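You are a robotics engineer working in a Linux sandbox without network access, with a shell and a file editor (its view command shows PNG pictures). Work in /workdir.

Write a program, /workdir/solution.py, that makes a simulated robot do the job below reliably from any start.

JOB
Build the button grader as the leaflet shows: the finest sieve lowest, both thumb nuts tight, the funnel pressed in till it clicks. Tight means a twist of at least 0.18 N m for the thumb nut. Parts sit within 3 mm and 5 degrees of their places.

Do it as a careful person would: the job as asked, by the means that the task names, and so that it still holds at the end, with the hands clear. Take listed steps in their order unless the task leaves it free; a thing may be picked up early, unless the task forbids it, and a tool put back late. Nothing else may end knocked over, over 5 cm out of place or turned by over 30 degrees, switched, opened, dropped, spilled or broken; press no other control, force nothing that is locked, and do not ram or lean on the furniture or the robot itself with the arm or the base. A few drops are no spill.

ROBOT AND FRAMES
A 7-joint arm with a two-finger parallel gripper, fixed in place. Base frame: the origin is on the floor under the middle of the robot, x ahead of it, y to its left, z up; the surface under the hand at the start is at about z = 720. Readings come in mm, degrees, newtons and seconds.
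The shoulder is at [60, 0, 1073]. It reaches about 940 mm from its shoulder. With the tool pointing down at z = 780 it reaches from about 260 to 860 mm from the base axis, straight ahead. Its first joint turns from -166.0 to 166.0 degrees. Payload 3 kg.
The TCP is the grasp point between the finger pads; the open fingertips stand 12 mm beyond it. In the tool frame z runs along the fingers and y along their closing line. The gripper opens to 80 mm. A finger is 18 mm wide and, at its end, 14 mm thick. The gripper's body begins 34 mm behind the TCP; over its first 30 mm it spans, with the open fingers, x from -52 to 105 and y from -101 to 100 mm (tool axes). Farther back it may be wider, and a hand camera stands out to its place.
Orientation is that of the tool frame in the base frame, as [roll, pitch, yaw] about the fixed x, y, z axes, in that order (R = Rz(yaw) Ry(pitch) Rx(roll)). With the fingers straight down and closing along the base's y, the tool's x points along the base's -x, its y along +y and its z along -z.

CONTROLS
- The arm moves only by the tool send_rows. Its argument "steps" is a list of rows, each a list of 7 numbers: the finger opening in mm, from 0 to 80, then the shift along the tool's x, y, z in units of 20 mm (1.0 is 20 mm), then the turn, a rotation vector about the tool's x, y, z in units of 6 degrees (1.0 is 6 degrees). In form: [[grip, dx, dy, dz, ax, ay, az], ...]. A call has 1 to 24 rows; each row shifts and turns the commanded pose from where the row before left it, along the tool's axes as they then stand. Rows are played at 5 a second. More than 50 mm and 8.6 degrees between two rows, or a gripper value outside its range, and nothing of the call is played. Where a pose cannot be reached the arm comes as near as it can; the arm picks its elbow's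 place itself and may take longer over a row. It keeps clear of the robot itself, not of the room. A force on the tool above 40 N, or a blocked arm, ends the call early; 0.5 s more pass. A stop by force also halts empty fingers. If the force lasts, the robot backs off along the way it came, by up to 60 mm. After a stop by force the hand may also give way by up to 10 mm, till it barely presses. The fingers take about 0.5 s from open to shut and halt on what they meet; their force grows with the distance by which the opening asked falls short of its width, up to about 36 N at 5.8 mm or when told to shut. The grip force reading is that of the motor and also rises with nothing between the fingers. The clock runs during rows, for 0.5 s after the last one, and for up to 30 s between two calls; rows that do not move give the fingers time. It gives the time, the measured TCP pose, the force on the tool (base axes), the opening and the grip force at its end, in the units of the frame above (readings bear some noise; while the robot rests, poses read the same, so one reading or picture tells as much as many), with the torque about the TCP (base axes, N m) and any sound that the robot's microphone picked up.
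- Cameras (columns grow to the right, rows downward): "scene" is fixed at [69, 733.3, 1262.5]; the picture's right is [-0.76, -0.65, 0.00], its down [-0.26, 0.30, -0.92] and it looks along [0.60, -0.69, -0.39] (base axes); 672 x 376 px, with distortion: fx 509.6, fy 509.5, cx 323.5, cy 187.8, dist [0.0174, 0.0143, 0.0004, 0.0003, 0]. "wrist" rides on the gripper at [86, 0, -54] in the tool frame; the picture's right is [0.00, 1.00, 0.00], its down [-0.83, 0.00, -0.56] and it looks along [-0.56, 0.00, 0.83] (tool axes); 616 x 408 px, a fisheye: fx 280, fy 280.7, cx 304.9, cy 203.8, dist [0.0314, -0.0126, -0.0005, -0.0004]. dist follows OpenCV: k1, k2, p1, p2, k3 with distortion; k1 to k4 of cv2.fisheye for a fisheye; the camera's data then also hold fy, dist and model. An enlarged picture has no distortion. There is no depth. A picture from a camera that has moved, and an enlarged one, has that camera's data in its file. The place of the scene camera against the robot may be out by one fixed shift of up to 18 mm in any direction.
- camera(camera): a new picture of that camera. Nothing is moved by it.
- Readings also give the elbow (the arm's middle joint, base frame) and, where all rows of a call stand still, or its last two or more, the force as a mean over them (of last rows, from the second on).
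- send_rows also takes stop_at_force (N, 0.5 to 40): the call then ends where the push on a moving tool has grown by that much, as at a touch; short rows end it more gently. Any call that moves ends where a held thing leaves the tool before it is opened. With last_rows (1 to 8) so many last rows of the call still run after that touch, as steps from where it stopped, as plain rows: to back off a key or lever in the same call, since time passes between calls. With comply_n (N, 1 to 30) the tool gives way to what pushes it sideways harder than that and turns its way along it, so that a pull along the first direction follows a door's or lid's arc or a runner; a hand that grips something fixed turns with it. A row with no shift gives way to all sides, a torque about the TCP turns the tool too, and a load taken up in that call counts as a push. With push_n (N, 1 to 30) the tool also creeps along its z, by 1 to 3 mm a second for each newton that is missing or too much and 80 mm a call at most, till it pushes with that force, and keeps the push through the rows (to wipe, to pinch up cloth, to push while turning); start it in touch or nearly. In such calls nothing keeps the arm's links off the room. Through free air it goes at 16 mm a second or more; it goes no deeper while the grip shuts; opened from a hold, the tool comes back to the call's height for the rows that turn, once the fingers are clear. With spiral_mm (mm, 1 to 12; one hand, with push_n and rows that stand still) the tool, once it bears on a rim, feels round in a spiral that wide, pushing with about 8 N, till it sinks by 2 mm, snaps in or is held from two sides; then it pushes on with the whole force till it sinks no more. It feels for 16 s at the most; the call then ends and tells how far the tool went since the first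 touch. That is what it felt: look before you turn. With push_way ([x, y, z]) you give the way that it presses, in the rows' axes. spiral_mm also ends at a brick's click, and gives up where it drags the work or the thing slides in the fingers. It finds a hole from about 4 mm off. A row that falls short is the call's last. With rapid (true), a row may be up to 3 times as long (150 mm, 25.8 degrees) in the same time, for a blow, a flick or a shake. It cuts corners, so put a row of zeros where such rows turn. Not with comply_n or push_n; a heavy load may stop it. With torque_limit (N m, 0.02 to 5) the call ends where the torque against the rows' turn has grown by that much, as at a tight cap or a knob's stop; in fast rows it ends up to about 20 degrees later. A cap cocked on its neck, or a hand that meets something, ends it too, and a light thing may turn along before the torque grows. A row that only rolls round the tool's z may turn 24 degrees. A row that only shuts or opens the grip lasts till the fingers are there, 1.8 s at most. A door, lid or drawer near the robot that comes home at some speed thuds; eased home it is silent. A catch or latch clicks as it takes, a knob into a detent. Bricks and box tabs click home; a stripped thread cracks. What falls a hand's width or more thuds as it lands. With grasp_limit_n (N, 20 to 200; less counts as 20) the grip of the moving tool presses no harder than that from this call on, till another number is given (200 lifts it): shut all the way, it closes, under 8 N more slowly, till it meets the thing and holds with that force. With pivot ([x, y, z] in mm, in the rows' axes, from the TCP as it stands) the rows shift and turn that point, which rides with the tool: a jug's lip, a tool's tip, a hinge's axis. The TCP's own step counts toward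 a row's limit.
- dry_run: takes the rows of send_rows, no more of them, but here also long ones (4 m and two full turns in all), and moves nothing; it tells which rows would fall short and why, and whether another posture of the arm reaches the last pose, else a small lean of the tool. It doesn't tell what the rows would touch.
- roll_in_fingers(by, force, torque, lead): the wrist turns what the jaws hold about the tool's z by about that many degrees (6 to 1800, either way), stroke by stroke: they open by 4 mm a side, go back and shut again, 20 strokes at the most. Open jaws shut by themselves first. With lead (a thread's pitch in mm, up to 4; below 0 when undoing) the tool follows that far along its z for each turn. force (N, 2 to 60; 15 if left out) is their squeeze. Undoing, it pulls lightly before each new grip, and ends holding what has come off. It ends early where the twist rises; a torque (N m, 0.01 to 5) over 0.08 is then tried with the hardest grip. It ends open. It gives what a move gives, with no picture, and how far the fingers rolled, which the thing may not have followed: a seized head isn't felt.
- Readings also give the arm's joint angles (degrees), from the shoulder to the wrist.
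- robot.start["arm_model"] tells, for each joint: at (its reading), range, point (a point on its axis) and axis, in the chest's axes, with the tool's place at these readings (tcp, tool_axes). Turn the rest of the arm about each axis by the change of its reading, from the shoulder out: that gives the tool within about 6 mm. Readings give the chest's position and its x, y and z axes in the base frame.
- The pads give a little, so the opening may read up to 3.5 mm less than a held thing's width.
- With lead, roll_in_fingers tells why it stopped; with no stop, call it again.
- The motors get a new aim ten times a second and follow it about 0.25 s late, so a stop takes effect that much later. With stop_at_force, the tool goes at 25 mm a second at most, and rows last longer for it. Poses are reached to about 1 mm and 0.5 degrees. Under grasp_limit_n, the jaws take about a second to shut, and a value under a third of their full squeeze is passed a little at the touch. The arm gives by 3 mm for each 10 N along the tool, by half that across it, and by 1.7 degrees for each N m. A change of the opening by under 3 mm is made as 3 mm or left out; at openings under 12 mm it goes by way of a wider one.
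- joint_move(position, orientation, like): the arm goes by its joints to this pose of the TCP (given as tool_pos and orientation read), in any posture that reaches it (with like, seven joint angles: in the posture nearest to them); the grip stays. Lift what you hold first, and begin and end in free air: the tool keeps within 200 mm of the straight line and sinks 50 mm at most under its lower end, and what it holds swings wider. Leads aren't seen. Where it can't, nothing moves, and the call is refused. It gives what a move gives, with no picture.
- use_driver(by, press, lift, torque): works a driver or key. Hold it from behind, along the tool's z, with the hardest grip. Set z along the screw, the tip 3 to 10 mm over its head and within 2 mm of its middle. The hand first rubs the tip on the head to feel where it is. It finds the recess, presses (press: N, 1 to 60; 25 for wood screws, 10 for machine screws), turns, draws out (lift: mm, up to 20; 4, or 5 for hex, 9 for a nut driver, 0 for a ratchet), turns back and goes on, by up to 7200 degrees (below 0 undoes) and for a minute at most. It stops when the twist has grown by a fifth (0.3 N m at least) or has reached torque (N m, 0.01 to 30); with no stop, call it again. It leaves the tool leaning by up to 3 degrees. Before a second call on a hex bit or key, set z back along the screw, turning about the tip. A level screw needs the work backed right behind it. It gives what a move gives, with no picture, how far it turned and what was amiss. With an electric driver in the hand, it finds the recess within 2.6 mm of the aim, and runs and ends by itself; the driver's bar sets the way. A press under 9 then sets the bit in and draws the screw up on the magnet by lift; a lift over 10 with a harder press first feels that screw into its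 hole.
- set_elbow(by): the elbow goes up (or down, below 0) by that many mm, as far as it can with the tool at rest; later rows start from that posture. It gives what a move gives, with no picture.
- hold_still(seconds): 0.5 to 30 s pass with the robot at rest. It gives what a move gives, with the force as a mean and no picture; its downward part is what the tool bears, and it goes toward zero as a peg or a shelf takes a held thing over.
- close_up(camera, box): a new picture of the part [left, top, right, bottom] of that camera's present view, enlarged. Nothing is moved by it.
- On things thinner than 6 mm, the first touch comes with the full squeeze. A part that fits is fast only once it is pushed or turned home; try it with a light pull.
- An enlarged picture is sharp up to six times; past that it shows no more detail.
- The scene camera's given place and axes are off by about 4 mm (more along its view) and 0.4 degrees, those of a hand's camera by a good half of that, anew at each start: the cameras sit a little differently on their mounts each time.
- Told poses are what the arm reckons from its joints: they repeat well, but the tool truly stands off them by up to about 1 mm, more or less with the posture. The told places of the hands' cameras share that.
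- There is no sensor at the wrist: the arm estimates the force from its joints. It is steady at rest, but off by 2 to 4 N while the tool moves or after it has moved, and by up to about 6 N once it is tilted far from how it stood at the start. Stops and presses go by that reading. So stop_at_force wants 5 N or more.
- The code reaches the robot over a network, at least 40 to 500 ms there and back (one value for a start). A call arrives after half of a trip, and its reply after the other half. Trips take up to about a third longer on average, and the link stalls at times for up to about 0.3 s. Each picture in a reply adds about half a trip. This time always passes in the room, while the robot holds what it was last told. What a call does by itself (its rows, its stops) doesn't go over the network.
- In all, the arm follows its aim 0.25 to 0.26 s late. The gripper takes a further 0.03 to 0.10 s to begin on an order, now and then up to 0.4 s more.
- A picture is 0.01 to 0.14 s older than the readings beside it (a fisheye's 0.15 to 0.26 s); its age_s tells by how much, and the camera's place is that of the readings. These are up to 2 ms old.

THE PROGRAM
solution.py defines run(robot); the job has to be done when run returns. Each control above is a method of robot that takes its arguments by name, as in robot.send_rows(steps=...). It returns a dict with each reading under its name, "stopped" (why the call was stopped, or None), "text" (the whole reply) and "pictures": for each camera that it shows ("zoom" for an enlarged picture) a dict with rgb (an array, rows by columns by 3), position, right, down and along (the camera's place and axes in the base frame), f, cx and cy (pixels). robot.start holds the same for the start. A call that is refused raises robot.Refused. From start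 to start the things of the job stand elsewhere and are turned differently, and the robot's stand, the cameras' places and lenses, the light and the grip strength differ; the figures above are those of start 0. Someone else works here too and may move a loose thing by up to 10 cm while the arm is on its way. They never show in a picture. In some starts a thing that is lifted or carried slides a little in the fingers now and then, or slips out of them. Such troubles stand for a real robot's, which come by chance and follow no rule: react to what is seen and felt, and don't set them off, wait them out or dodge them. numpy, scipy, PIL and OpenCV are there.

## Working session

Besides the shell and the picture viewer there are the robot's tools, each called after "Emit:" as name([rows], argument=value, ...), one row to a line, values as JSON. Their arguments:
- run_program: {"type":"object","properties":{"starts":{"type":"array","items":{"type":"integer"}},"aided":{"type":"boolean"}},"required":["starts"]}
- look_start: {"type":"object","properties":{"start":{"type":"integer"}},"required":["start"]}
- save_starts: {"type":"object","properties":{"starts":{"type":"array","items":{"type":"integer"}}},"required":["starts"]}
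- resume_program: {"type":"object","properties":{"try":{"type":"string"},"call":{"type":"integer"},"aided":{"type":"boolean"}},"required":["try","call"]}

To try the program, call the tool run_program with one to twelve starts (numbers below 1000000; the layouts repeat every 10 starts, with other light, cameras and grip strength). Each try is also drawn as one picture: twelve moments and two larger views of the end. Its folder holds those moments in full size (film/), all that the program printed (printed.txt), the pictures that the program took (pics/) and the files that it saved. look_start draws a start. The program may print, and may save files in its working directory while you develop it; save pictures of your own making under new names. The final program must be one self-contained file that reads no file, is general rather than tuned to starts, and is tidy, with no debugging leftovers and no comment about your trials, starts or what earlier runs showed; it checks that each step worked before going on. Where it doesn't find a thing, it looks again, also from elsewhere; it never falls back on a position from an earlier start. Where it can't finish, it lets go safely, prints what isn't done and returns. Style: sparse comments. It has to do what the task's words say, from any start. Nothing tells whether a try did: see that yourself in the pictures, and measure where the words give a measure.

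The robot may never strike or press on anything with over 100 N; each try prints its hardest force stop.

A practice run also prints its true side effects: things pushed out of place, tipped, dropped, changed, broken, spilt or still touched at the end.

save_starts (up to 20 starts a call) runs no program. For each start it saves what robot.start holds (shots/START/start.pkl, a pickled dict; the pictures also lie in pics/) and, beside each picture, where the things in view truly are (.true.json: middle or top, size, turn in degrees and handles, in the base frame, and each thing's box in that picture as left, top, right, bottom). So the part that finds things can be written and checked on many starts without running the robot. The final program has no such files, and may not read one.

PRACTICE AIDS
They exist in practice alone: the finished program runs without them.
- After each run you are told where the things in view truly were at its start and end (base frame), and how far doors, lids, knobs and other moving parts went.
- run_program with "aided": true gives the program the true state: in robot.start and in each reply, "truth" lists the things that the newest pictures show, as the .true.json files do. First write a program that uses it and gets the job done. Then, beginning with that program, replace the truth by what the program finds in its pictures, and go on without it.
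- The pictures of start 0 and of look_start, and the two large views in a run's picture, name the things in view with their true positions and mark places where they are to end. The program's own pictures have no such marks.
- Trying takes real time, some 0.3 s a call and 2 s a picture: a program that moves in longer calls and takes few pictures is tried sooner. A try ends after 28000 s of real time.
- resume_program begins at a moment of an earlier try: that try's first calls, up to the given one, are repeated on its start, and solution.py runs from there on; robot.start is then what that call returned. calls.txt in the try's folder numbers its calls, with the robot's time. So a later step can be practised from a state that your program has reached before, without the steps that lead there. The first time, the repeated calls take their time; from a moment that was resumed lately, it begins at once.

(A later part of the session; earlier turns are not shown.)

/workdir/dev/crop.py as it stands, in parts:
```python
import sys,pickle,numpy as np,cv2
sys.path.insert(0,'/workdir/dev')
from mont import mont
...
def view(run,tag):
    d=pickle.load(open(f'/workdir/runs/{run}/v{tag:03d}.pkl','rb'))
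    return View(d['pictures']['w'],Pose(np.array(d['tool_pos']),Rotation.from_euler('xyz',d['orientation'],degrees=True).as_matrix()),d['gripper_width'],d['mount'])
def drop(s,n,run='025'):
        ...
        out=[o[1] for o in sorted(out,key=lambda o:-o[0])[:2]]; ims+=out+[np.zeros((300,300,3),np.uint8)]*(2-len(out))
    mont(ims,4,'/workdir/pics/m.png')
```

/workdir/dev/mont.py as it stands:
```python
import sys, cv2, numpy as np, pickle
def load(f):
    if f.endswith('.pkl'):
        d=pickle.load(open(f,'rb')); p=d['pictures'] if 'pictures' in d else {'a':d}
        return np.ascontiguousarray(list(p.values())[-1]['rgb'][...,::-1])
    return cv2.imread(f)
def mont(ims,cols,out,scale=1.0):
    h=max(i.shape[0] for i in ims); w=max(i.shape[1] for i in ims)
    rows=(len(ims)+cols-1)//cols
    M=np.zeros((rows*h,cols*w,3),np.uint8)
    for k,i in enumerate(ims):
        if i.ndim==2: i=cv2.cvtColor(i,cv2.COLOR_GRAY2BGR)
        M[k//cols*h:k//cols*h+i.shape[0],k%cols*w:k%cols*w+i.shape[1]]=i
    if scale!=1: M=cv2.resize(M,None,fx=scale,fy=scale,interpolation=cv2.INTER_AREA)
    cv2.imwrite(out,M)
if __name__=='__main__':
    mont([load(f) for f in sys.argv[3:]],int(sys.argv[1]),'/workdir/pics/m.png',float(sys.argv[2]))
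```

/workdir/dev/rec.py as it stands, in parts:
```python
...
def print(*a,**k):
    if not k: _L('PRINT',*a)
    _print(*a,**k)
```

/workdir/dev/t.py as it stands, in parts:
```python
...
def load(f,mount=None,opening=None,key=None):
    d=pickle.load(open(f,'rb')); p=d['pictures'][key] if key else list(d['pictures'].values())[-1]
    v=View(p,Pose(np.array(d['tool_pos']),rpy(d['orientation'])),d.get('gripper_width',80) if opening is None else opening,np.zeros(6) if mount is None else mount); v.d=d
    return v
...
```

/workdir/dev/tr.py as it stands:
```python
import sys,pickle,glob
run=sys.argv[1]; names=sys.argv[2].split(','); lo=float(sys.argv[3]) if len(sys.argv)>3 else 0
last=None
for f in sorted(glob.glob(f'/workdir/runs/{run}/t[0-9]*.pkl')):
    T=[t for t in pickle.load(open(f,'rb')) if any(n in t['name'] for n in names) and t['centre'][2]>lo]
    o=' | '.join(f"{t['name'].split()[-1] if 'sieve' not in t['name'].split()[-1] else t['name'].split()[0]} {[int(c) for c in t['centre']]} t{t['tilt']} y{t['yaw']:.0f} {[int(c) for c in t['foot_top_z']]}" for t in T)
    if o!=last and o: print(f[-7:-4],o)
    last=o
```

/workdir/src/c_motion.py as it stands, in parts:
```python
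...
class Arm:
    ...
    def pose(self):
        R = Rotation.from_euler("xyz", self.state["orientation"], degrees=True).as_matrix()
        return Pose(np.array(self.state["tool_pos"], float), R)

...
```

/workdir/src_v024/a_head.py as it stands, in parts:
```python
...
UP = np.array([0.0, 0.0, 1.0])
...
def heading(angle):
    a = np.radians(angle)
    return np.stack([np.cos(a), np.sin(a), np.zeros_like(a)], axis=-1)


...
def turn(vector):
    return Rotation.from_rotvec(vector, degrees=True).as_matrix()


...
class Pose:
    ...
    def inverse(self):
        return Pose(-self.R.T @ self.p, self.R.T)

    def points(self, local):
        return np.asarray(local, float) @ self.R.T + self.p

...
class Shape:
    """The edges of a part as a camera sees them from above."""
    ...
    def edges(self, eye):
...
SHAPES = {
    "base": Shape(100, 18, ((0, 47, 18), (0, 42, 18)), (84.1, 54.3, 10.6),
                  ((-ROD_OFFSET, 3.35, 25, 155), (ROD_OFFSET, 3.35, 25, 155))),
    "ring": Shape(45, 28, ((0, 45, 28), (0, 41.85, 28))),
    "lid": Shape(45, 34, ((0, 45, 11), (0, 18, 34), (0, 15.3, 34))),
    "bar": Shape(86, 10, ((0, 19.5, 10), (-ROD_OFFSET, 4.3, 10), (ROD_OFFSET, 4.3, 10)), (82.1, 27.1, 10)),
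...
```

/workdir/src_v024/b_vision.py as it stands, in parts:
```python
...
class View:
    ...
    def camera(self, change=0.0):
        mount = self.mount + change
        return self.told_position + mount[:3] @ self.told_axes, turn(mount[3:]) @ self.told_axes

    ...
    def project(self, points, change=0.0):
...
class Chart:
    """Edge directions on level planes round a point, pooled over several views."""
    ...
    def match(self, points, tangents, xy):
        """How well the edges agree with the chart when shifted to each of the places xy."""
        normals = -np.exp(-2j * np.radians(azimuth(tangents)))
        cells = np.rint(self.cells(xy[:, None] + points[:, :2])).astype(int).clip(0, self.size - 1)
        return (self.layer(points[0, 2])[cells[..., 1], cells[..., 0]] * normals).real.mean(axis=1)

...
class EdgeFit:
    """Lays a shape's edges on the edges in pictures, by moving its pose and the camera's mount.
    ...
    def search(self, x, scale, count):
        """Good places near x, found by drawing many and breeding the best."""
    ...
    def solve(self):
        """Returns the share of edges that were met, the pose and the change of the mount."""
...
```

```bash
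cd /workdir; python - <<'E'
import glob,re,numpy as np,collections
np.set_printoptions(precision=1,suppress=True,linewidth=170)
import pickle
from scipy.spatial.transform import Rotation
for f in sorted(glob.glob('runs/02[245]_start*/fit*.pkl')):
    tags,kind,(p0,R0),spread,pivot,s,(p,Rm)=pickle.load(open(f,'rb'))
    if kind=='base': continue
    d=R0.T@(p-p0)
    cls='seat' if tuple(spread[:3])==(1.5,1.5,2.5) else 'table' if tuple(spread[:3])==(3,3,0) else 'hand'
    if cls=='hand' and (s<.4 or abs(d[2])>5) or cls=='seat' and kind=='ring' and np.hypot(*d[:2])>2.2:
        L=open(f.rsplit('/',1)[0]+'/log.txt').read().split('\n'); i=[i for i,l in enumerate(L) if f' v{tags[0]} ' in l][0]
        print(f[5:],cls,'exp',p0,'\n ',L[i],'\n',L[i+1])
E
```

```text
022_start12/fit091.pkl hand exp [636.1 -39.5 760.1] 
    fit funnel v91 score 0.12 at [639.2 -41.6 764.6] tilt 6.4 change [-3.6  1.2  4.6] [2.  6.3 0. ] 0.2s 
       truth funnel [628.0, -38.0, 781.0] tilt 37 yaw -95.0 err [ 9.2 -2.3  5. ]
022_start12/fit093.pkl hand exp [637.2 -88.  760.1] 
    fit funnel v93 score 0.13 at [640.  -90.6 764.9] tilt 6.9 change [-3.7  0.9  4.7] [1.4 6.5 0. ] 0.4s 
       truth funnel [630.0, -84.0, 781.0] tilt 36 yaw -110.0 err [ 8.  -4.9  5.2]
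022_start19/fit056.pkl seat exp [694.7 210.5 842. ] 
    fit ring v56 score 0.80 at [692.2 212.5 842.4] tilt 0.1 change [2.1 2.5 0.4] [ 0.1 -0.1 -0. ] 0.5s 
       truth red sieve [692.0, 212.0, 856.0] tilt 0 yaw -174.0 err [0.2 0.5 0.4]
022_start19/fit099.pkl hand exp [613.  361.3 760.2] 
    fit nut v99 score 0.20 at [611.3 360.8 758.1] tilt 2.1 change [ 1.8 -0.  -2.1] [ 0.1 -2.2  0. ] 0.2s 
       truth thumb nut [615.0, 361.0, 772.0] tilt 22 yaw 128.0 err [-3.5 -0.1 -6.9]
022_start28/fit016.pkl hand exp [289.1 645.4 767.1] 
    fit ring v16 score 0.72 at [289.9 642.5 762. ] tilt 3.1 change [-0.   3.  -5.1] [ 3.1 -0.4  0. ] 0.4s 
       truth catch pan [290.0, 643.0, 776.0] tilt 3 yaw -78.0 err [-0.2  0.3 -0. ]
022_start28/fit074.pkl hand exp [289.7 644.1 932. ] 
    fit bar v74 score 0.70 at [289.3 644.  926.3] tilt 0.6 change [ 0.4  0.1 -5.7] [ 0.6 -0.3  0. ] 0.8s 
       truth clamp bar [290.0, 644.0, 931.0] tilt 0 yaw 0.0 err [-0.7  0.1  0.3]
024_start14/fit050.pkl seat exp [390.5 645.4 820. ] 
    fit ring v50 score 0.81 at [388.9 643.7 820.5] tilt 0.1 change [-1.6 -1.7  0.5] [ 0.1  0.  -0. ] 0.4s 
       truth orange sieve [388.0, 644.0, 834.0] tilt 0 yaw -50.0 err [ 0.9 -0.3  0.5]
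024_start20/fit021.pkl hand exp [695.7 109.5 767.3] 
    fit ring v21 score 0.93 at [693.1 109.  758.2] tilt 4.0 change [-0.1  2.7 -9.1] [ 4.3  0.5 -0. ] 0.4s 
       truth catch pan [694.0, 109.0, 773.0] tilt 4 yaw -4.0 err [ 0.1  0.3 -0.8]
024_start20/fit039.pkl hand exp [695.4 109.9 833.5] 
    fit ring v39 score 0.80 at [697.9 109.8 826.9] tilt 3.4 change [-0.3 -2.4 -6.6] [-3.3  0.2  0. ] 0.4s 
       truth yellow sieve [697.0, 110.0, 842.0] tilt 3 yaw 52.0 err [ 0.  -0.2 -1.1]
024_start22/fit053.pkl hand exp [644.1 160.  832.6] 
    fit ring v53 score 0.83 at [646.  160.2 824.7] tilt 4.1 change [ 0.  -2.  -7.9] [-3.6  1.6 -0. ] 0.4s 
       truth yellow sieve [646.0, 160.0, 839.0] tilt 4 yaw 174.0 err [-0.9  0.6 -0.4]
024_start26/fit038.pkl hand exp [554.4 427.6 833.1] 
    fit ring v38 score 0.97 at [552.7 425.3 827.4] tilt 3.8 change [-0.1  2.8 -5.6] [ 3.9 -0.  -0. ] 0.6s 
       truth yellow sieve [554.0, 426.0, 842.0] tilt 4 yaw 149.0 err [-0.6 -0.  -0.6]
024_start26/fit086.pkl hand exp [599.6 246.3 759.6] 
    fit bar v86 score 0.86 at [598.8 248.7 752.2] tilt 3.5 change [ 0.9 -2.4 -7.4] [ 1.9  2.6 -2.3] 0.3s 
       truth clamp bar [599.0, 249.0, 758.0] tilt 3 yaw -3.0 err [-0.4 -0.1 -0.8]
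024_start27/fit016.pkl hand exp [625.8 357.6 766.5] 
    fit ring v16 score 0.96 at [624.5 355.  761.3] tilt 4.0 change [-0.5  2.8 -5.2] [3.8 1.5 0. ] 0.3s 
       truth catch pan [625.0, 356.0, 775.0] tilt 4 yaw -70.0 err [-0.3 -0.1  0.2]
024_start27/fit018.pkl hand exp [624.7 357.7 767.2] 
    fit ring v18 score 0.97 at [624.5 357.7 761.9] tilt 0.3 change [ 0.2  0.1 -5.3] [ 0.1 -0.2 -0. ] 0.3s 
       truth catch pan [625.0, 358.0, 775.0] tilt 0 yaw -72.0 err [-0.5 -0.3  0.9]
024_start27/fit026.pkl seat exp [625.2 356.9 754. ] 
    fit ring v26 score 0.83 at [623.2 356.  754.8] tilt 0.1 change [0.8 2.1 0.8] [ 0.1 -0.   0. ] 0.5s 
       truth blue sieve [624.0, 356.0, 768.0] tilt 0 yaw -88.0 err [-0.8 -0.   0.8]
024_start27/fit030.pkl hand exp [625.2 356.2 810.7] 
    fit ring v30 score 0.94 at [623.2 354.2 804.6] tilt 3.5 change [ 0.3  2.8 -6.1] [ 3.4 -0.  -0. ] 0.3s 
       truth green sieve [624.0, 355.0, 818.0] tilt 4 yaw 146.0 err [-0.2 -0.1  0.6]
024_start27/fit036.pkl hand exp [625.7 357.1 833.9] 
    fit ring v36 score 0.97 at [624.5 354.4 828.3] tilt 3.8 change [-0.7  2.9 -5.6] [3.9 1.4 0. ] 0.5s 
       truth yellow sieve [625.0, 355.0, 842.0] tilt 4 yaw -72.0 err [-0.2  0.3  0.2]
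024_start27/fit042.pkl hand exp [625.6 356.8 855. ] 
    fit ring v42 score 0.96 at [623.2 355.2 848.1] tilt 4.0 change [ 0.8  2.8 -6.9] [ 3.7 -1.5 -0. ] 0.3s 
       truth orange sieve [624.0, 356.0, 862.0] tilt 4 yaw 61.0 err [ 0.1 -0.4  0. ]
024_start29/fit064.pkl seat exp [695.4 210.3 842. ] 
    fit ring v64 score 0.83 at [695.8 207.4 842.4] tilt 0.2 change [-2.9 -0.4  0.4] [-0.1 -0.1  0. ] 0.4s 
       truth red sieve [696.0, 207.0, 856.0] tilt 0 yaw -174.0 err [-0.2  0.4  0.4]
024_start34/fit020.pkl hand exp [390.7 644.9 766.8] 
    fit ring v20 score 0.97 at [390.1 641.9 757.2] tilt 3.4 change [ 1.   2.9 -9.6] [ 3.4 -0.1  0. ] 0.3s 
       truth catch pan [391.0, 643.0, 771.0] tilt 3 yaw 167.0 err [-1.1 -0.3  0.2]
024_start34/fit053.pkl hand exp [389.5 644.9 854.8] 
    fit ring v53 score 0.97 at [390.1 642.  845.5] tilt 4.2 change [-0.3  3.  -9.3] [ 3.9  1.5 -0. ] 0.5s 
       truth orange sieve [390.0, 643.0, 859.0] tilt 4 yaw -50.0 err [-0.4 -0.1  0.4]
025_start47/fit016.pkl hand exp [625.2 357.2 767.8] 
    fit ring v16 score 0.94 at [624.  354.4 762.2] tilt 4.5 change [-0.7  3.  -5.7] [ 4.4  0.5 -0. ] 0.3s 
       truth catch pan [624.0, 355.0, 776.0] tilt 5 yaw -71.0 err [0.5 0.4 0.1]
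025_start47/fit036.pkl seat exp [625.6 356.8 798. ] 
    fit ring v36 score 0.87 at [623.4 355.7 798.7] tilt 0.1 change [0.8 2.4 0.7] [-0.   0.1 -0. ] 0.4s 
       truth yellow sieve [624.0, 356.0, 812.0] tilt 0 yaw -72.0 err [-0.6 -0.3  0.7]
025_start49/fit046.pkl seat exp [695.6 209.7 820. ] 
    fit ring v46 score 0.72 at [697.6 211.  820.4] tilt 0.1 change [ 1.4 -2.   0.4] [-0.1  0.1 -0. ] 0.3s 
       truth orange sieve [697.0, 211.0, 834.0] tilt 0 yaw -87.0 err [0.6 0.  0.4]
025_start49/fit050.pkl hand exp [694.9 209.6 876.1] 
    fit ring v50 score 0.71 at [697.5 208.6 868.7] tilt 4.1 change [-1.5  2.3 -7.5] [ 3.4  1.8 -0. ] 0.3s 
       truth red sieve [696.0, 208.0, 883.0] tilt 4 yaw -175.0 err [ 0.6  1.  -0.3]
025_start49/fit052.pkl seat exp [695.6 209.7 842. ] 
    fit ring v52 score 0.75 at [693.9 211.1 842. ] tilt 0.2 change [ 1.4  1.7 -0. ] [-0.1 -0.2 -0. ] 0.3s 
       truth red sieve [693.0, 211.0, 856.0] tilt 0 yaw -173.0 err [ 0.9  0.  -0. ]
025_start50/fit016.pkl hand exp [695.  109.2 766.7] 
    fit ring v16 score 0.96 at [692.4 109.1 759.4] tilt 3.9 change [ 0.3  2.5 -7.3] [ 3.6 -0.7 -0. ] 0.3s 
       truth catch pan [693.0, 109.0, 774.0] tilt 4 yaw -5.0 err [ 0.3  0.1 -0.6]
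025_start50/fit034.pkl hand exp [696.1 109.3 832.7] 
    fit ring v34 score 0.90 at [698.1 109.6 824.7] tilt 3.5 change [ 0.2 -2.1 -7.9] [-3.5 -0.1  0. ] 0.2s 
       truth yellow sieve [698.0, 110.0, 839.0] tilt 3 yaw 54.0 err [-0.7 -0.4 -0.3]
025_start50/fit040.pkl hand exp [695.7 108.7 856.5] 
    fit ring v40 score 0.85 at [697.9 109.5 850.9] tilt 3.5 change [ 0.6 -2.3 -5.6] [-3.5 -1.   0. ] 0.2s 
       truth orange sieve [697.0, 109.0, 865.0] tilt 4 yaw 177.0 err [ 0.1  0.2 -0.1]
025_start50/fit046.pkl hand exp [694.7 109.5 877.5] 
    fit ring v46 score 0.66 at [695.8 110.7 870.4] tilt 3.4 change [-0.2 -1.6 -7. ] [-3.4 -1.   0. ] 0.3s 
       truth red sieve [696.0, 111.0, 885.0] tilt 4 yaw -161.0 err [-0.5 -1.1 -0.6]
```

```bash
cd /workdir; n=$(grep -n " v64 " runs/024_start29/log.txt | cut -d: -f1); sed -n "$((n-14)),$((n+1))p" runs/024_start29/log.txt | cut -c1-170; python dev/tr.py 024_start29 sieve,pan 740 | sed 's/ t0//g; s/ y-*[0-9]* \[[0-9, ]*\]//g' | cut -c1-200 | tail -22; python - <<'E'
import glob,pickle,numpy as np
for d in sorted(glob.glob('/workdir/runs/024_start*')):
    T=pickle.load(open(sorted(glob.glob(d+'/t[0-9]*.pkl'))[-1],'rb'))
    nuts=[t['centre'] for t in T if 'nut' in t['name']]; c=np.mean(nuts,0)[:2]
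    print(d[-2:],c,[ (t['name'][:3],round(float(np.linalg.norm(t['centre'][:2]-c)),1)) for t in T if any(k in t['name'] for k in ('sieve','pan','bar','funnel'))])
E
```

```text
    452.6 send_rows 7 {} [733.6, 32.0, 961.1] [179.8, -0.3, 162.2] F [0.5, 0.7, -2.9] w 4.7 41.2 
    456.0 send_rows 14 {} [722.7, 175.8, 960.3] [180.0, 0.0, -142.2] F [0.4, -0.9, -0.4] w 4.7 41.0 
    457.4 send_rows 4 {} [721.3, 175.8, 897.0] [180.0, -0.1, -142.2] F [1.4, 1.3, 2.4] w 4.7 41.3 
    458.8 joint_move 0  [721.7, 175.9, 896.7] [180.0, -0.1, -142.2] F [1.1, 0.1, -0.4] w 4.7 41.0 
  fit ring v62 score 0.77 at [696.6 211.2 872. ] tilt 2.7 change [-1.9  0.2 -3.7] [2.7 0.7 0. ] 0.3s
      truth red sieve [696.0, 209.0, 887.0] tilt 3 yaw -174.0 err [ 0.1  2.6 -1. ]
    461.5 send_rows 1 {} [721.3, 174.8, 885.7] [177.3, -0.4, -142.1] F [0.7, 0.2, 1.4] w 4.7 41.0 
    462.4 send_rows 1 {} [720.8, 174.2, 884.2] [177.5, -0.8, -142.2] F [0.2, -0.2, 0.7] w 4.7 41.2 
feel 
    464.1 send_rows 3 {'stop_at_force': 7} [721.0, 174.1, 868.1] [177.5, -0.8, -142.2] F [1.3, 0.6, 0.5] w 4.7 41.0 ["stopped in row 3: the force on the tool changed by a
    465.1 send_rows 1 {'stop_at_force': 7} [721.9, 173.9, 863.3] [176.9, -0.6, -141.6] F [0.6, 0.0, 5.5] w 4.7 40.9 
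 -> feel -1.2
    466.8 send_rows 2 {} [721.9, 173.9, 863.4] [177.0, -0.6, -141.7] F [1.7, -1.0, 1.1] w 17.6 0.0 
    468.2 send_rows 4 {} [721.7, 174.4, 921.0] [177.2, -1.0, -141.7] F [1.5, -0.2, 0.1] w 17.6 0.0 
  fit ring v64 score 0.83 at [695.8 207.4 842.4] tilt 0.2 change [-2.9 -0.4  0.4] [-0.1 -0.1  0. ] 0.4s
      truth red sieve [696.0, 207.0, 856.0] tilt 0 yaw -174.0 err [-0.2  0.4  0.4]
020 pan [694, 210, 779] t3
022 pan [695, 210, 746]
026 pan [695, 210, 746] | blue [694, 210, 801] t3
028 pan [695, 210, 746] | blue [695, 210, 768]
032 pan [695, 210, 746] | blue [695, 210, 768] | green [694, 210, 823] t3
034 pan [695, 210, 746] | blue [695, 211, 768] | green [695, 211, 790]
038 pan [695, 210, 746] | blue [695, 211, 768] | green [695, 211, 790] | yellow [697, 211, 844] t3
040 pan [695, 210, 746] | blue [695, 211, 768] | green [696, 211, 790] | yellow [696, 210, 812]
056 pan [695, 210, 746] | blue [695, 211, 768] | green [696, 211, 790] | yellow [696, 210, 812] | orange [698, 211, 866] t3
058 pan [695, 210, 746] | blue [695, 211, 768] | green [696, 211, 790] | yellow [696, 210, 812] | orange [696, 210, 834]
062 pan [695, 210, 746] | blue [695, 211, 768] | green [696, 211, 790] | yellow [696, 210, 812] | orange [696, 210, 834] | red [696, 209, 887] t3
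064 pan [695, 210, 746] | blue [695, 209, 768] | green [695, 208, 790] | yellow [695, 208, 812] | orange [695, 207, 834] | red [696, 207, 856]
068 pan [695, 210, 746] | blue [695, 209, 768] | green [695, 208, 790] | yellow [695, 208, 812] | orange [695, 207, 834] | red [696, 207, 856] | lid [696, 211, 916]
070 pan [696, 210, 746] | blue [697, 210, 768] | green [698, 210, 790] | yellow [697, 210, 812] | orange [696, 210, 834] | red [696, 210, 856] | lid [696, 210, 881]
080 pan [696, 210, 746] | blue [697, 210, 768] | green [696, 209, 790] | yellow [696, 210, 812] | orange [696, 210, 834] | red [696, 210, 856] | lid [696, 210, 881]
14 [390. 645.] [('cat', 1.0), ('blu', 1.4), ('gre', 1.0), ('yel', 1.0), ('ora', 1.0), ('red', 1.0), ('sie', 0.0), ('cla', 0.0), ('fun', 0.0)]
20 [695. 110.] [('cat', 1.0), ('blu', 1.0), ('gre', 1.0), ('yel', 1.0), ('ora', 1.0), ('red', 0.0), ('sie', 1.0), ('cla', 1.4), ('fun', 1.4)]
21 [ 645. -240.] [('cat', 0.0), ('blu', 0.0), ('gre', 1.0), ('yel', 1.0), ('ora', 1.0), ('red', 1.0), ('sie', 1.0), ('cla', 1.0), ('fun', 1.0)]
22 [645. 160.] [('cat', 1.0), ('blu', 1.0), ('gre', 0.0), ('yel', 1.0), ('ora', 1.0), ('red', 0.0), ('sie', 0.0), ('cla', 1.0), ('fun', 0.0)]
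23 [695. 110.] [('cat', 1.0), ('blu', 1.0), ('gre', 1.0), ('yel', 1.0), ('ora', 1.4), ('red', 1.4), ('sie', 2.2), ('cla', 1.4), ('fun', 2.2)]
25 [661. 322.] [('cat', 1.0), ('blu', 1.0), ('gre', 1.0), ('yel', 1.0), ('ora', 1.0), ('red', 1.0), ('sie', 2.0), ('cla', 1.4), ('fun', 2.0)]
26 [555. 428.] [('cat', 1.4), ('blu', 1.4), ('gre', 1.0), ('yel', 1.0), ('ora', 1.0), ('red', 1.0), ('sie', 0.0), ('cla', 1.0), ('fun', 0.0)]
27 [626. 357.] [('cat', 1.0), ('blu', 1.0), ('gre', 1.0), ('yel', 1.0), ('ora', 1.4), ('red', 1.4), ('sie', 1.4), ('cla', 0.0), ('fun', 0.0)]
29 [695. 210.] [('cat', 1.0), ('blu', 2.0), ('gre', 1.4), ('yel', 1.0), ('ora', 1.0), ('red', 1.0), ('sie', 1.0), ('cla', 1.4), ('fun', 1.0)]
34 [390. 645.] [('cat', 1.0), ('blu', 0.0), ('gre', 0.0), ('yel', 1.4), ('ora', 1.4), ('red', 1.4), ('sie', 1.4), ('cla', 1.0), ('fun', 1.4)]
35 [661. 322.] [('cat', 1.0), ('blu', 1.0), ('gre', 1.0), ('yel', 0.0), ('ora', 0.0), ('red', 0.0), ('sie', 1.4), ('cla', 1.0), ('fun', 1.4)]
38 [290. 645.] [('cat', 0.0), ('blu', 0.0), ('gre', 0.0), ('yel', 1.0), ('ora', 1.0), ('red', 1.0), ('sie', 1.0), ('cla', 0.0), ('fun', 1.0)]
```

```bash
cd /workdir; cat > dev/errs.py <<'E'
import glob,re,numpy as np,collections,pickle,sys
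np.set_printoptions(precision=1,suppress=True,linewidth=170)
R=collections.defaultdict(list)
for f in sorted(sum((glob.glob(f'runs/{r}_start*/fit*.pkl') for r in sys.argv[1:]),[])):
    tags,kind,(p0,R0),spread,pivot,s,(p,Rm)=pickle.load(open(f,'rb'))
    if kind=='base' or s<.4: continue
    cls='hand' if np.any(pivot) else 'table' if spread[2]==0 else 'seat'
    L=open(f.rsplit('/',1)[0]+'/log.txt').read().split('\n'); i=[i for i,l in enumerate(L) if f' v{tags[0]} ' in l][0]
    m=re.search(r'err \[(.*)\]',L[i+1])
    if m: e=np.array(m.group(1).split(),float); R[cls,kind].append((np.hypot(*e[:2]),e[2],s,f[5:]))
for k in sorted(R):
    a=sorted(R[k])[::-1]; print(k,len(a),'rms xy %.2f z %.2f mean z %.2f'%(np.sqrt(np.mean([x[0]**2 for x in a])),np.std([x[1] for x in a]),np.mean([x[1] for x in a])),[(round(float(x[0]),1),x[3][:-4]) for x in a[:4]])
E
python dev/errs.py 024 025
```

```text
('hand', 'bar') 35 rms xy 1.26 z 0.72 mean z -0.02 [(2.9, '025_start53/fit074'), (2.5, '025_start41/fit058'), (2.4, '024_start22/fit081'), (2.0, '025_start53/fit070')]
('hand', 'funnel') 14 rms xy 0.96 z 0.39 mean z 0.25 [(2.0, '024_start22/fit020'), (1.5, '024_start34/fit107'), (1.3, '024_start23/fit080'), (1.2, '024_start22/fit106')]
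('hand', 'lid') 18 rms xy 0.96 z 0.59 mean z 0.08 [(2.2, '024_start26/fit068'), (1.6, '024_start25/fit063'), (1.2, '024_start21/fit059'), (1.2, '024_start23/fit052')]
('hand', 'nut') 53 rms xy 1.38 z 0.52 mean z 0.58 [(3.2, '024_start23/fit074'), (2.7, '024_start23/fit068'), (2.5, '025_start53/fit088'), (2.5, '025_start44/fit099')]
('hand', 'ring') 142 rms xy 1.10 z 0.64 mean z -0.09 [(3.5, '024_start14/fit048'), (3.0, '024_start14/fit020'), (2.6, '024_start29/fit062'), (2.5, '025_start47/fit034')]
('seat', 'bar') 16 rms xy 1.00 z 0.61 mean z -0.20 [(2.2, '025_start53/fit076'), (1.4, '024_start27/fit062'), (1.3, '025_start41/fit064'), (1.2, '024_start25/fit071')]
('seat', 'funnel') 12 rms xy 0.83 z 0.47 mean z 0.71 [(1.4, '024_start23/fit082'), (1.3, '024_start25/fit089'), (1.0, '024_start22/fit108'), (1.0, '024_start34/fit109')]
('seat', 'lid') 18 rms xy 0.88 z 0.77 mean z 0.54 [(1.4, '024_start22/fit073'), (1.2, '024_start34/fit081'), (1.2, '024_start25/fit065'), (1.1, '024_start23/fit054')]
('seat', 'nut') 24 rms xy 1.28 z 1.01 mean z 0.89 [(2.1, '024_start22/fit096'), (2.0, '024_start25/fit083'), (1.8, '024_start21/fit088'), (1.8, '024_start14/fit074')]
('seat', 'ring') 138 rms xy 0.87 z 0.50 mean z 0.32 [(2.2, '025_start53/fit024'), (2.1, '025_start53/fit030'), (1.9, '025_start53/fit036'), (1.8, '025_start53/fit018')]
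('table', 'bar') 47 rms xy 1.05 z 0.00 mean z 0.00 [(2.9, '025_start53/fit068'), (2.9, '024_start23/fit056'), (1.8, '024_start29/fit072'), (1.6, '025_start40/fit056')]
('table', 'funnel') 32 rms xy 0.96 z 0.00 mean z 0.50 [(2.0, '025_start53/fit100'), (1.8, '024_start25/fit085'), (1.7, '024_start23/fit078'), (1.4, '025_start41/fit092')]
('table', 'lid') 31 rms xy 0.89 z 0.00 mean z 0.00 [(1.9, '024_start22/fit069'), (1.7, '024_start25/fit061'), (1.7, '025_start53/fit062'), (1.5, '024_start14/fit058')]
('table', 'nut') 87 rms xy 0.93 z 0.00 mean z 0.00 [(2.1, '025_start53/fit078'), (1.8, '024_start25/fit079'), (1.8, '025_start53/fit086'), (1.7, '024_start22/fit092')]
('table', 'ring') 149 rms xy 0.99 z 0.00 mean z 0.00 [(2.4, '025_start53/fit020'), (2.2, '025_start41/fit032'), (2.2, '024_start14/fit052'), (1.9, '024_start25/fit025')]
```

```bash
cd /workdir; for a in 024_start14:48 024_start14:20 024_start23:74 025_start53:74 024_start29:62; do r=${a%:*}; v=${a#*:}; n=$(grep -n " v$v " runs/$r/log.txt | cut -d: -f1); echo == $a; sed -n "$((n-2)),$((n+7))p" runs/$r/log.txt | cut -c1-140; done; cat > dev/showfit.py <<'E'
import sys; sys.path.insert(0,'/workdir/dev')
from crop import *
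ims=[]
for a in sys.argv[1:]:
    r,v=a.split(':'); tags,kind,p0,spread,pivot,s,p=pickle.load(open(f'/workdir/runs/{r}/fit{int(v):03d}.pkl','rb'))
    V=view(r,tags[-1]); pose=Pose(*p); im=np.ascontiguousarray(V.rgb[...,::-1])
    pts=SHAPES[kind].edges(pose.inverse().points(V.camera()[0]))[0]
    for x in V.project(pose.points(pts)): cv2.circle(im,(int(x[0]*16),int(x[1]*16)),20,(255,0,255),-1,cv2.LINE_AA,4)
    ims.append(im)
mont(ims,2,'/workdir/pics/m.png')
E
python dev/showfit.py 024_start14:48 024_start14:20 024_start23:74 024_start29:62
```

```text
== 024_start14:48
    337.6 send_rows 11 {} [395.0, 602.2, 961.2] [179.5, 0.0, -174.4] F [1.2, 1.3, 0.5] w 4.4 38.8 
    339.1 send_rows 5 {} [395.8, 602.0, 875.7] [179.9, 0.2, -174.4] F [1.8, 0.4, 0.3] w 4.4 39.3 
  fit ring v48 score 0.81 at [394.  644.6 851.7] tilt 2.2 change [-2.3  0.8 -3. ] [ 2.3  0.3 -0. ] 0.2s
      truth orange sieve [391.0, 643.0, 867.0] tilt 3 yaw -50.0 err [ 2.8  2.1 -1.3]
    341.4 send_rows 1 {} [392.3, 601.6, 862.9] [178.3, -0.4, -173.8] F [1.1, -0.2, -0.1] w 4.4 38.8 
    342.1 send_rows 1 {} [393.5, 602.2, 862.3] [177.6, -0.5, -174.4] F [0.3, 0.9, -0.3] w 4.4 38.6 
    342.9 send_rows 1 {} [391.8, 601.6, 862.3] [177.9, -0.1, -174.4] F [1.1, 0.9, 0.9] w 4.4 39.2 
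    343.6 send_rows 1 {} [392.7, 601.1, 863.3] [177.9, -0.1, -174.4] F [0.8, 0.4, -1.7] w 4.4 38.7 
feel 
    345.2 send_rows 4 {'stop_at_force': 7} [392.9, 602.1, 846.1] [177.7, -0.5, -173.9] F [0.4, 0.5, 0.5] w 4.4 38.9 ["stopped in row 4: the 
== 024_start14:20
    149.6 send_rows 9 {} [396.1, 602.5, 967.2] [179.9, 0.0, -172.2] F [1.1, 0.1, -0.2] w 6.0 39.1 
    151.7 send_rows 8 {} [396.1, 602.1, 787.8] [179.9, 0.0, -172.2] F [0.4, 0.2, 0.9] w 6.0 38.8 
  fit ring v20 score 0.80 at [391.9 644.9 764.3] tilt 1.8 change [-1.7  0.5 -2.6] [ 1.9 -0.1 -0. ] 0.1s
      truth catch pan [390.0, 643.0, 780.0] tilt 3 yaw 164.0 err [ 1.9  2.3 -1.7]
    154.0 send_rows 1 {} [395.0, 601.4, 773.9] [178.3, 0.1, -172.2] F [1.2, 0.1, 0.3] w 6.0 39.2 
    154.7 send_rows 1 {} [393.4, 602.0, 775.3] [178.2, 0.1, -172.2] F [1.1, 1.2, -1.1] w 6.0 39.1 
    155.5 send_rows 1 {} [395.2, 602.0, 773.5] [178.3, 0.1, -172.2] F [0.8, 0.7, -0.4] w 6.0 39.1 
    156.2 send_rows 1 {} [394.6, 601.6, 775.3] [177.8, 0.1, -172.6] F [1.0, -0.4, -0.4] w 6.0 39.0 
feel 
    157.8 send_rows 4 {'stop_at_force': 7} [396.0, 602.7, 752.6] [177.5, 0.2, -172.2] F [1.3, 1.5, 3.8] w 6.0 38.3 
== 024_start23:74
    672.2 send_rows 9 {} [695.5, 178.2, 955.1] [-179.9, 0.0, 175.7] F [0.5, 0.4, -0.7] w 26.3 42.2 
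    673.3 send_rows 1 {} [694.4, 178.5, 941.9] [-179.9, 0.1, 176.1] F [0.1, 1.4, 1.6] w 26.3 42.4 
  fit nut v74 score 0.78 at [693.  178.8 927.1] tilt 0.7 change [ 1.5 -0.2  0.2] [ 0.1  0.6 -0. ] 0.1s
      truth thumb nut [696.0, 178.0, 933.0] tilt 0 yaw 83.0 err [-3.1  0.8  1.1]
    676.5 send_rows 1 {} [696.4, 178.4, 925.8] [179.9, -0.3, 175.6] F [0.3, 0.3, 0.5] w 26.3 42.4 
    677.5 send_rows 1 {} [696.2, 178.2, 923.9] [179.7, -0.8, 176.2] F [0.0, -1.0, 2.0] w 26.3 42.3 
    678.5 send_rows 1 {} [696.5, 178.3, 925.0] [-179.9, -1.0, 175.7] F [0.2, 0.4, 0.4] w 26.3 41.6 
feel 
    679.9 send_rows 3 {'stop_at_force': 7} [696.2, 178.1, 918.1] [180.0, -0.9, 175.7] F [-1.0, -1.3, 2.3] w 26.3 42.4 ["stopped in row 2: th
    681.2 send_rows 3 {'stop_at_force': 7} [696.2, 178.1, 917.8] [179.9, -0.9, 175.7] F [0.1, -1.5, 1.0] w 26.3 41.8 ["stopped in row 2: the
== 025_start53:74
    589.4 send_rows 1 {} [694.3, 110.6, 945.8] [179.9, 0.1, 90.2] F [0.1, -1.2, -0.4] w 53.5 34.7 
    590.9 joint_move 0  [694.0, 110.4, 945.9] [179.9, 0.1, 90.2] F [0.8, -0.7, -2.7] w 53.5 35.1 
  fit bar v74 score 0.75 at [693.8 110.6 931.8] tilt 0.4 change [ 0.2  0.2 -0.3] [0.2 0.2 0.3] 0.6s
      truth clamp bar [695.0, 108.0, 937.0] tilt 0 yaw -90.0 err [-1.2  2.6 -0.2]
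    595.1 send_rows 1 {} [694.0, 110.5, 930.2] [179.5, -0.1, 89.7] F [-1.0, -2.2, -2.3] w 53.5 35.0 
feel 
    598.1 send_rows 6 {'stop_at_force': 7} [694.6, 110.5, 890.4] [-179.8, -0.3, 89.7] F [0.2, -0.8, 0.0] w 53.5 35.0 ["stopped in row 6: the
 -> feel 0.1
    599.6 send_rows 2 {} [694.6, 110.5, 890.3] [-179.8, -0.3, 89.7] F [0.4, -0.6, -1.1] w 62.6 0.1 
    601.3 send_rows 4 {} [693.8, 110.8, 950.5] [-179.8, -0.3, 89.7] F [-0.2, -0.7, -1.3] w 62.6 0.1 
== 024_start29:62
    457.4 send_rows 4 {} [721.3, 175.8, 897.0] [180.0, -0.1, -142.2] F [1.4, 1.3, 2.4] w 4.7 41.3 
    458.8 joint_move 0  [721.7, 175.9, 896.7] [180.0, -0.1, -142.2] F [1.1, 0.1, -0.4] w 4.7 41.0 
  fit ring v62 score 0.77 at [696.6 211.2 872. ] tilt 2.7 change [-1.9  0.2 -3.7] [2.7 0.7 0. ] 0.3s
      truth red sieve [696.0, 209.0, 887.0] tilt 3 yaw -174.0 err [ 0.1  2.6 -1. ]
    461.5 send_rows 1 {} [721.3, 174.8, 885.7] [177.3, -0.4, -142.1] F [0.7, 0.2, 1.4] w 4.7 41.0 
    462.4 send_rows 1 {} [720.8, 174.2, 884.2] [177.5, -0.8, -142.2] F [0.2, -0.2, 0.7] w 4.7 41.2 
feel 
    464.1 send_rows 3 {'stop_at_force': 7} [721.0, 174.1, 868.1] [177.5, -0.8, -142.2] F [1.3, 0.6, 0.5] w 4.7 41.0 ["stopped in row 3: the 
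    465.1 send_rows 1 {'stop_at_force': 7} [721.9, 173.9, 863.3] [176.9, -0.6, -141.6] F [0.6, 0.0, 5.5] w 4.7 40.9 
 -> feel -1.2
```

View /workdir/pics/m.png

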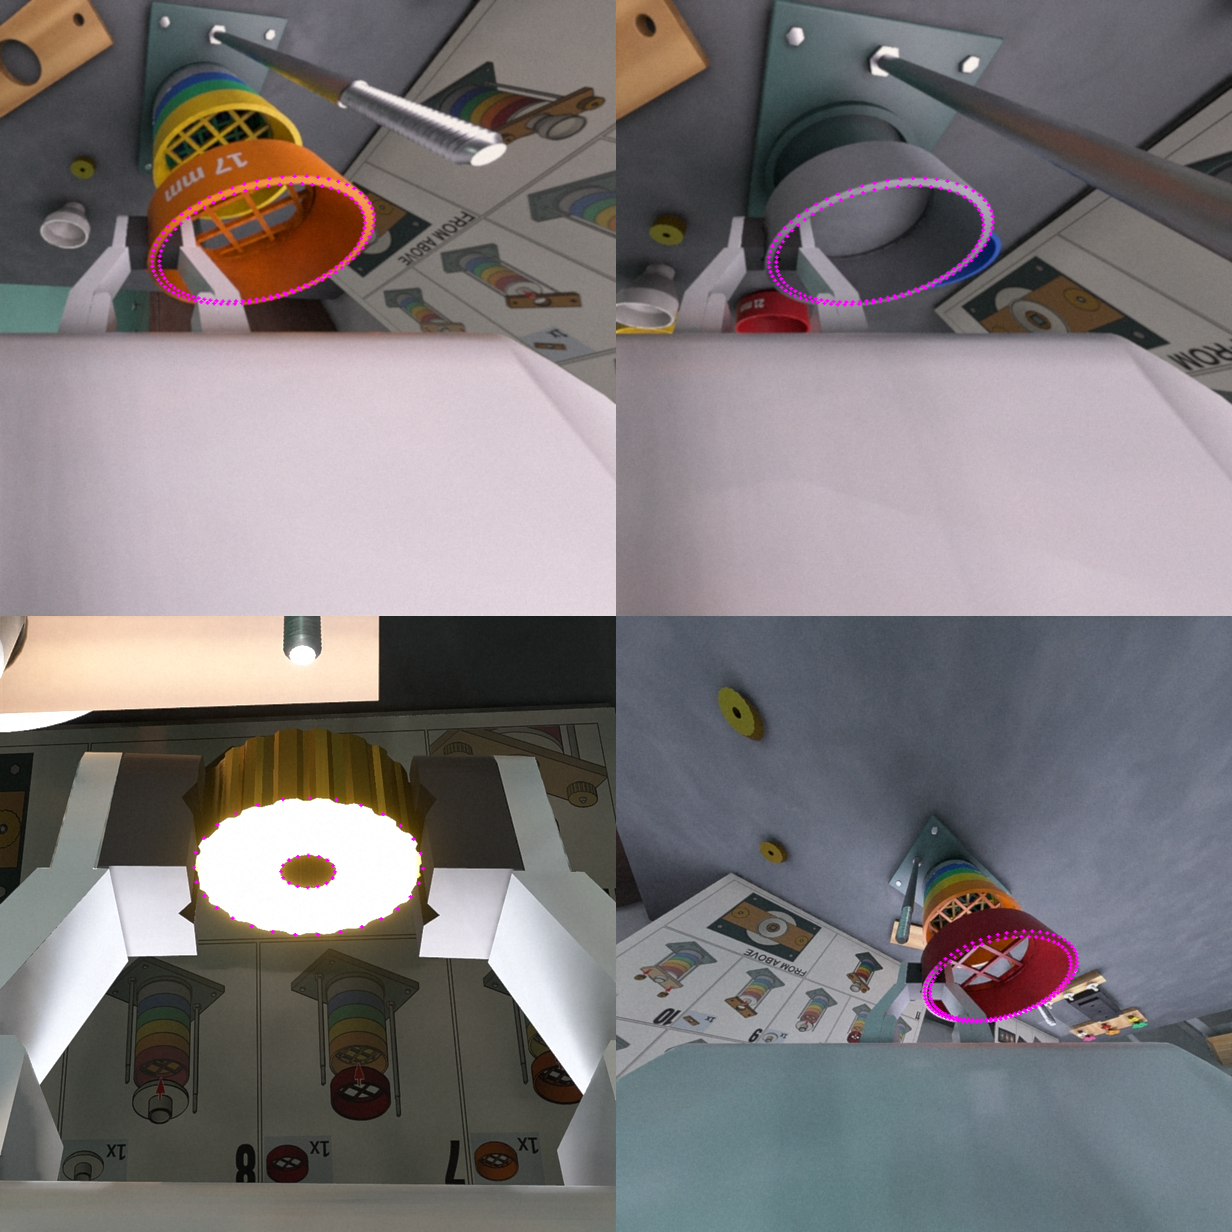

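```bash
cd /workdir; cat > dev/errs2.py <<'E'
import glob,re,numpy as np,collections,pickle,sys
from scipy.spatial.transform import Rotation
np.set_printoptions(precision=1,suppress=True,linewidth=170,floatmode='fixed',sign=' ')
for d in sorted(sum((glob.glob(f'runs/{r}_start*') for r in sys.argv[1:]),[])):
    R=collections.defaultdict(list); L=open(d+'/log.txt').read().split('\n')
    for f in sorted(glob.glob(d+'/fit*.pkl')):
        tags,kind,(p0,R0),spread,pivot,s,(p,Rm)=pickle.load(open(f,'rb'))
        if kind!='ring' or s<.4: continue
        cls='hand' if np.any(pivot) else 'table' if spread[2]==0 else 'seat'
        i=[i for i,l in enumerate(L) if f' v{tags[0]} ' in l][0]
        m=re.search(r'err \[(.*)\]',L[i+1]); v=pickle.load(open(f'{d}/v{tags[0]:03d}.pkl','rb'))
        T=Rotation.from_euler('xyz',v['orientation'],degrees=True).as_matrix()
        if m: R[cls].append(np.array(m.group(1).split(),float)@T)
    print(d[5:],*[f'{k} {np.mean(R[k],0)} sd {np.std(R[k],0)}' for k in ('table','hand') if R[k]],'mount',v['mount'])
E
python dev/errs2.py 024 025
```

```text
024_start14 table [-1.1  0.1  0.1] sd [ 0.5  0.4  0.1] hand [-1.3  0.4  0.4] sd [ 0.9  1.0  0.8] mount [ 0.5 -0.3 -1.3 -0.1  0.0  0.0]
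024_start20 table [ 0.1 -0.2  0.0] sd [ 0.5  0.3  0.0] hand [ 0.1 -0.2  0.9] sd [ 0.6  0.7  0.4] mount [ 1.4  0.9 -0.7  0.3  0.1  0.1]
024_start21 table [-0.8  0.4  0.0] sd [ 0.1  0.3  0.0] hand [-0.2  0.6 -0.6] sd [ 0.3  0.4  0.3] mount [ 1.0 -0.7  4.6 -0.1 -0.1 -0.0]
024_start22 table [ 0.6  0.9 -0.0] sd [ 0.7  0.5  0.0] hand [ 1.2 -0.3  0.1] sd [ 0.3  0.6  0.2] mount [-1.1 -1.3 -3.7  0.2  0.1  0.0]
024_start23 table [ 1.1 -0.3  0.0] sd [ 0.2  0.3  0.0] hand [ 1.0 -0.3  0.8] sd [ 0.3  0.6  0.2] mount [-1.9 -0.4 -1.1  0.5  0.3  0.2]
024_start25 table [-0.7 -0.7  0.0] sd [ 0.5  0.4  0.0] hand [-0.9 -0.7 -0.3] sd [ 0.3  0.4  0.3] mount [ 2.4 -0.4  2.3  0.0 -0.1  0.1]
024_start26 table [ 0.9 -0.5 -0.0] sd [ 0.2  0.2  0.0] hand [-0.1 -0.3  0.7] sd [ 0.4  0.1  0.3] mount [-1.9  0.6 -2.5  0.3  0.1  0.0]
024_start27 table [-0.0  0.2  0.0] sd [ 0.2  0.3  0.1] hand [-0.3  0.2 -0.1] sd [ 0.6  0.7  0.5] mount [ 0.2 -0.8  0.2  0.2 -0.0 -0.0]
024_start29 table [-0.5  0.4  0.0] sd [ 0.1  0.5  0.0] hand [-0.1  0.7  0.3] sd [ 0.8  0.6  0.5] mount [-0.6  2.0  1.5  0.1 -0.0 -0.0]
024_start34 table [ 0.2  0.1 -0.0] sd [ 0.5  0.3  0.0] hand [ 0.7 -0.2 -0.3] sd [ 0.4  0.2  0.3] mount [ 1.9 -1.9 -0.8 -0.1 -0.1  0.1]
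024_start35 table [-0.0  0.5 -0.0] sd [ 0.3  0.2  0.0] hand [ 0.5  0.3  0.2] sd [ 0.4  0.4  0.2] mount [ 0.1  1.1  5.0  0.1  0.1  0.0]
024_start38 table [-0.7 -0.5  0.0] sd [ 0.4  0.3  0.0] hand [-0.8  0.2 -0.5] sd [ 0.5  0.2  0.2] mount [ 0.2 -1.2 -2.0  0.1  0.3  0.2]
025_start40 table [-0.9 -0.2  0.0] sd [ 0.3  0.4  0.0] hand [-0.1 -0.5 -1.3] sd [ 0.3  0.5  0.2] mount [-0.8 -3.1  1.6  0.0 -0.1 -0.1]
025_start41 table [ 1.4 -0.7 -0.0] sd [ 0.2  0.6  0.1] hand [ 0.6 -0.6  0.3] sd [ 0.3  0.3  0.3] mount [ 1.3 -0.9 -0.6  0.1 -0.1  0.2]
025_start42 table [ 0.1  0.3  0.0] sd [ 0.3  0.3  0.0] hand [ 0.5  0.1  0.0] sd [ 0.1  0.1  0.3] mount [ 0.3  0.5  1.7  0.2  0.1  0.1]
025_start43 table [ 0.7 -0.4  0.0] sd [ 0.3  0.1  0.0] hand [ 0.4 -0.2  0.4] sd [ 0.3  0.7  0.6] mount [ 0.8 -2.8 -2.0  0.2  0.1  0.0]
025_start44 table [ 0.7  0.1 -0.1] sd [ 0.5  0.3  0.2] hand [ 0.5  0.0  0.3] sd [ 0.2  0.2  0.4] mount [ 1.4 -0.5 -5.2 -0.0 -0.0  0.0]
025_start45 table [ 0.2  0.0 -0.0] sd [ 0.2  0.3  0.0] hand [-0.1 -0.2  0.3] sd [ 0.3  0.3  0.2] mount [ 0.8  2.8  1.9  0.1 -0.0  0.1]
025_start46 table [ 0.3  0.4 -0.0] sd [ 0.3  0.4  0.0] hand [ 0.6  0.0 -0.1] sd [ 0.0  0.0  0.0] mount [-3.0  1.7 -6.0  0.0  0.1 -0.1]
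025_start47 table [ 0.1 -0.1  0.0] sd [ 0.2  0.3  0.0] hand [-0.6  0.5  0.0] sd [ 0.8  0.9  0.6] mount [-0.3  1.0 -3.1 -0.0 -0.0 -0.1]
025_start48 table [-0.5 -0.2  0.0] sd [ 0.4  0.2  0.0] hand [-0.6  0.3 -0.1] sd [ 0.8  0.9  0.7] mount [-2.2  0.4 -7.0 -0.0 -0.0 -0.2]
025_start49 table [-0.5 -0.3 -0.0] sd [ 0.4  0.3  0.0] hand [-0.8 -0.0 -0.0] sd [ 0.5  0.8  0.8] mount [ 0.1  0.4 -1.5  0.2 -0.0 -0.0]
025_start50 table [-0.3 -0.3  0.0] sd [ 0.5  0.2  0.0] hand [-0.2 -0.4  0.3] sd [ 0.2  0.5  0.3] mount [-0.4  1.0  0.8  0.3 -0.2  0.0]
025_start53 table [ 1.6  0.8  0.0] sd [ 0.4  0.6  0.0] hand [ 1.4 -0.2  0.2] sd [ 0.5  1.0  0.3] mount [ 1.7 -2.7  2.9  0.0 -0.2  0.0]
```

```bash
cd /workdir; cat > dev/t10.py <<'E'
import sys; sys.path.insert(0,'/workdir/dev')
from crop import *
np.set_printoptions(precision=1,suppress=True,linewidth=170)
tab=0
for a in ('47:4','45:7','53:2','41:4'):
    d=drop(*map(int,a.split(':'))); c=np.array(d['t']['centre'])
    pose=Pose(np.r_[c[:2],763.],turn([180,0,0]))
    s,pose,_=EdgeFit(d['V'],Shape(29,43,((0,14.5,0),(0,12.3,0))),pose,(1,1,0,0,0,0)).solve(); print(a,s,pose.p)
    rs=np.arange(10,31,.25); zs=np.arange(-2,46,1.)
    ch=Chart(d['V'],pose.p,60,.4); A=np.arange(0,360,4.)
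    tab=tab+np.array([[ch.match(heading(A)*r+UP*(43-z),heading(A+90),pose.p[None,:2])[0] for r in rs] for z in zs])/4
pk=np.argwhere((tab==ndimage.maximum_filter(tab,5))&(tab>.2))
for i,j in pk: print('r',rs[j],'z',zs[i],round(tab[i,j],2))
E
python dev/t10.py
```

```text
47:4 0.6462577602277456 [744.5 104.4 763. ]
45:7 0.5186007434143914 [673.2  98.2 763. ]
53:2 0.5955620682186696 [756.7 -67.9 763. ]
41:4 0.6545725577303381 [ 455.2 -393.1  763. ]
r 12.5 z -1.0 0.75
r 10.25 z 11.0 0.43
r 13.0 z 15.0 0.35
r 29.5 z 32.0 0.58
```

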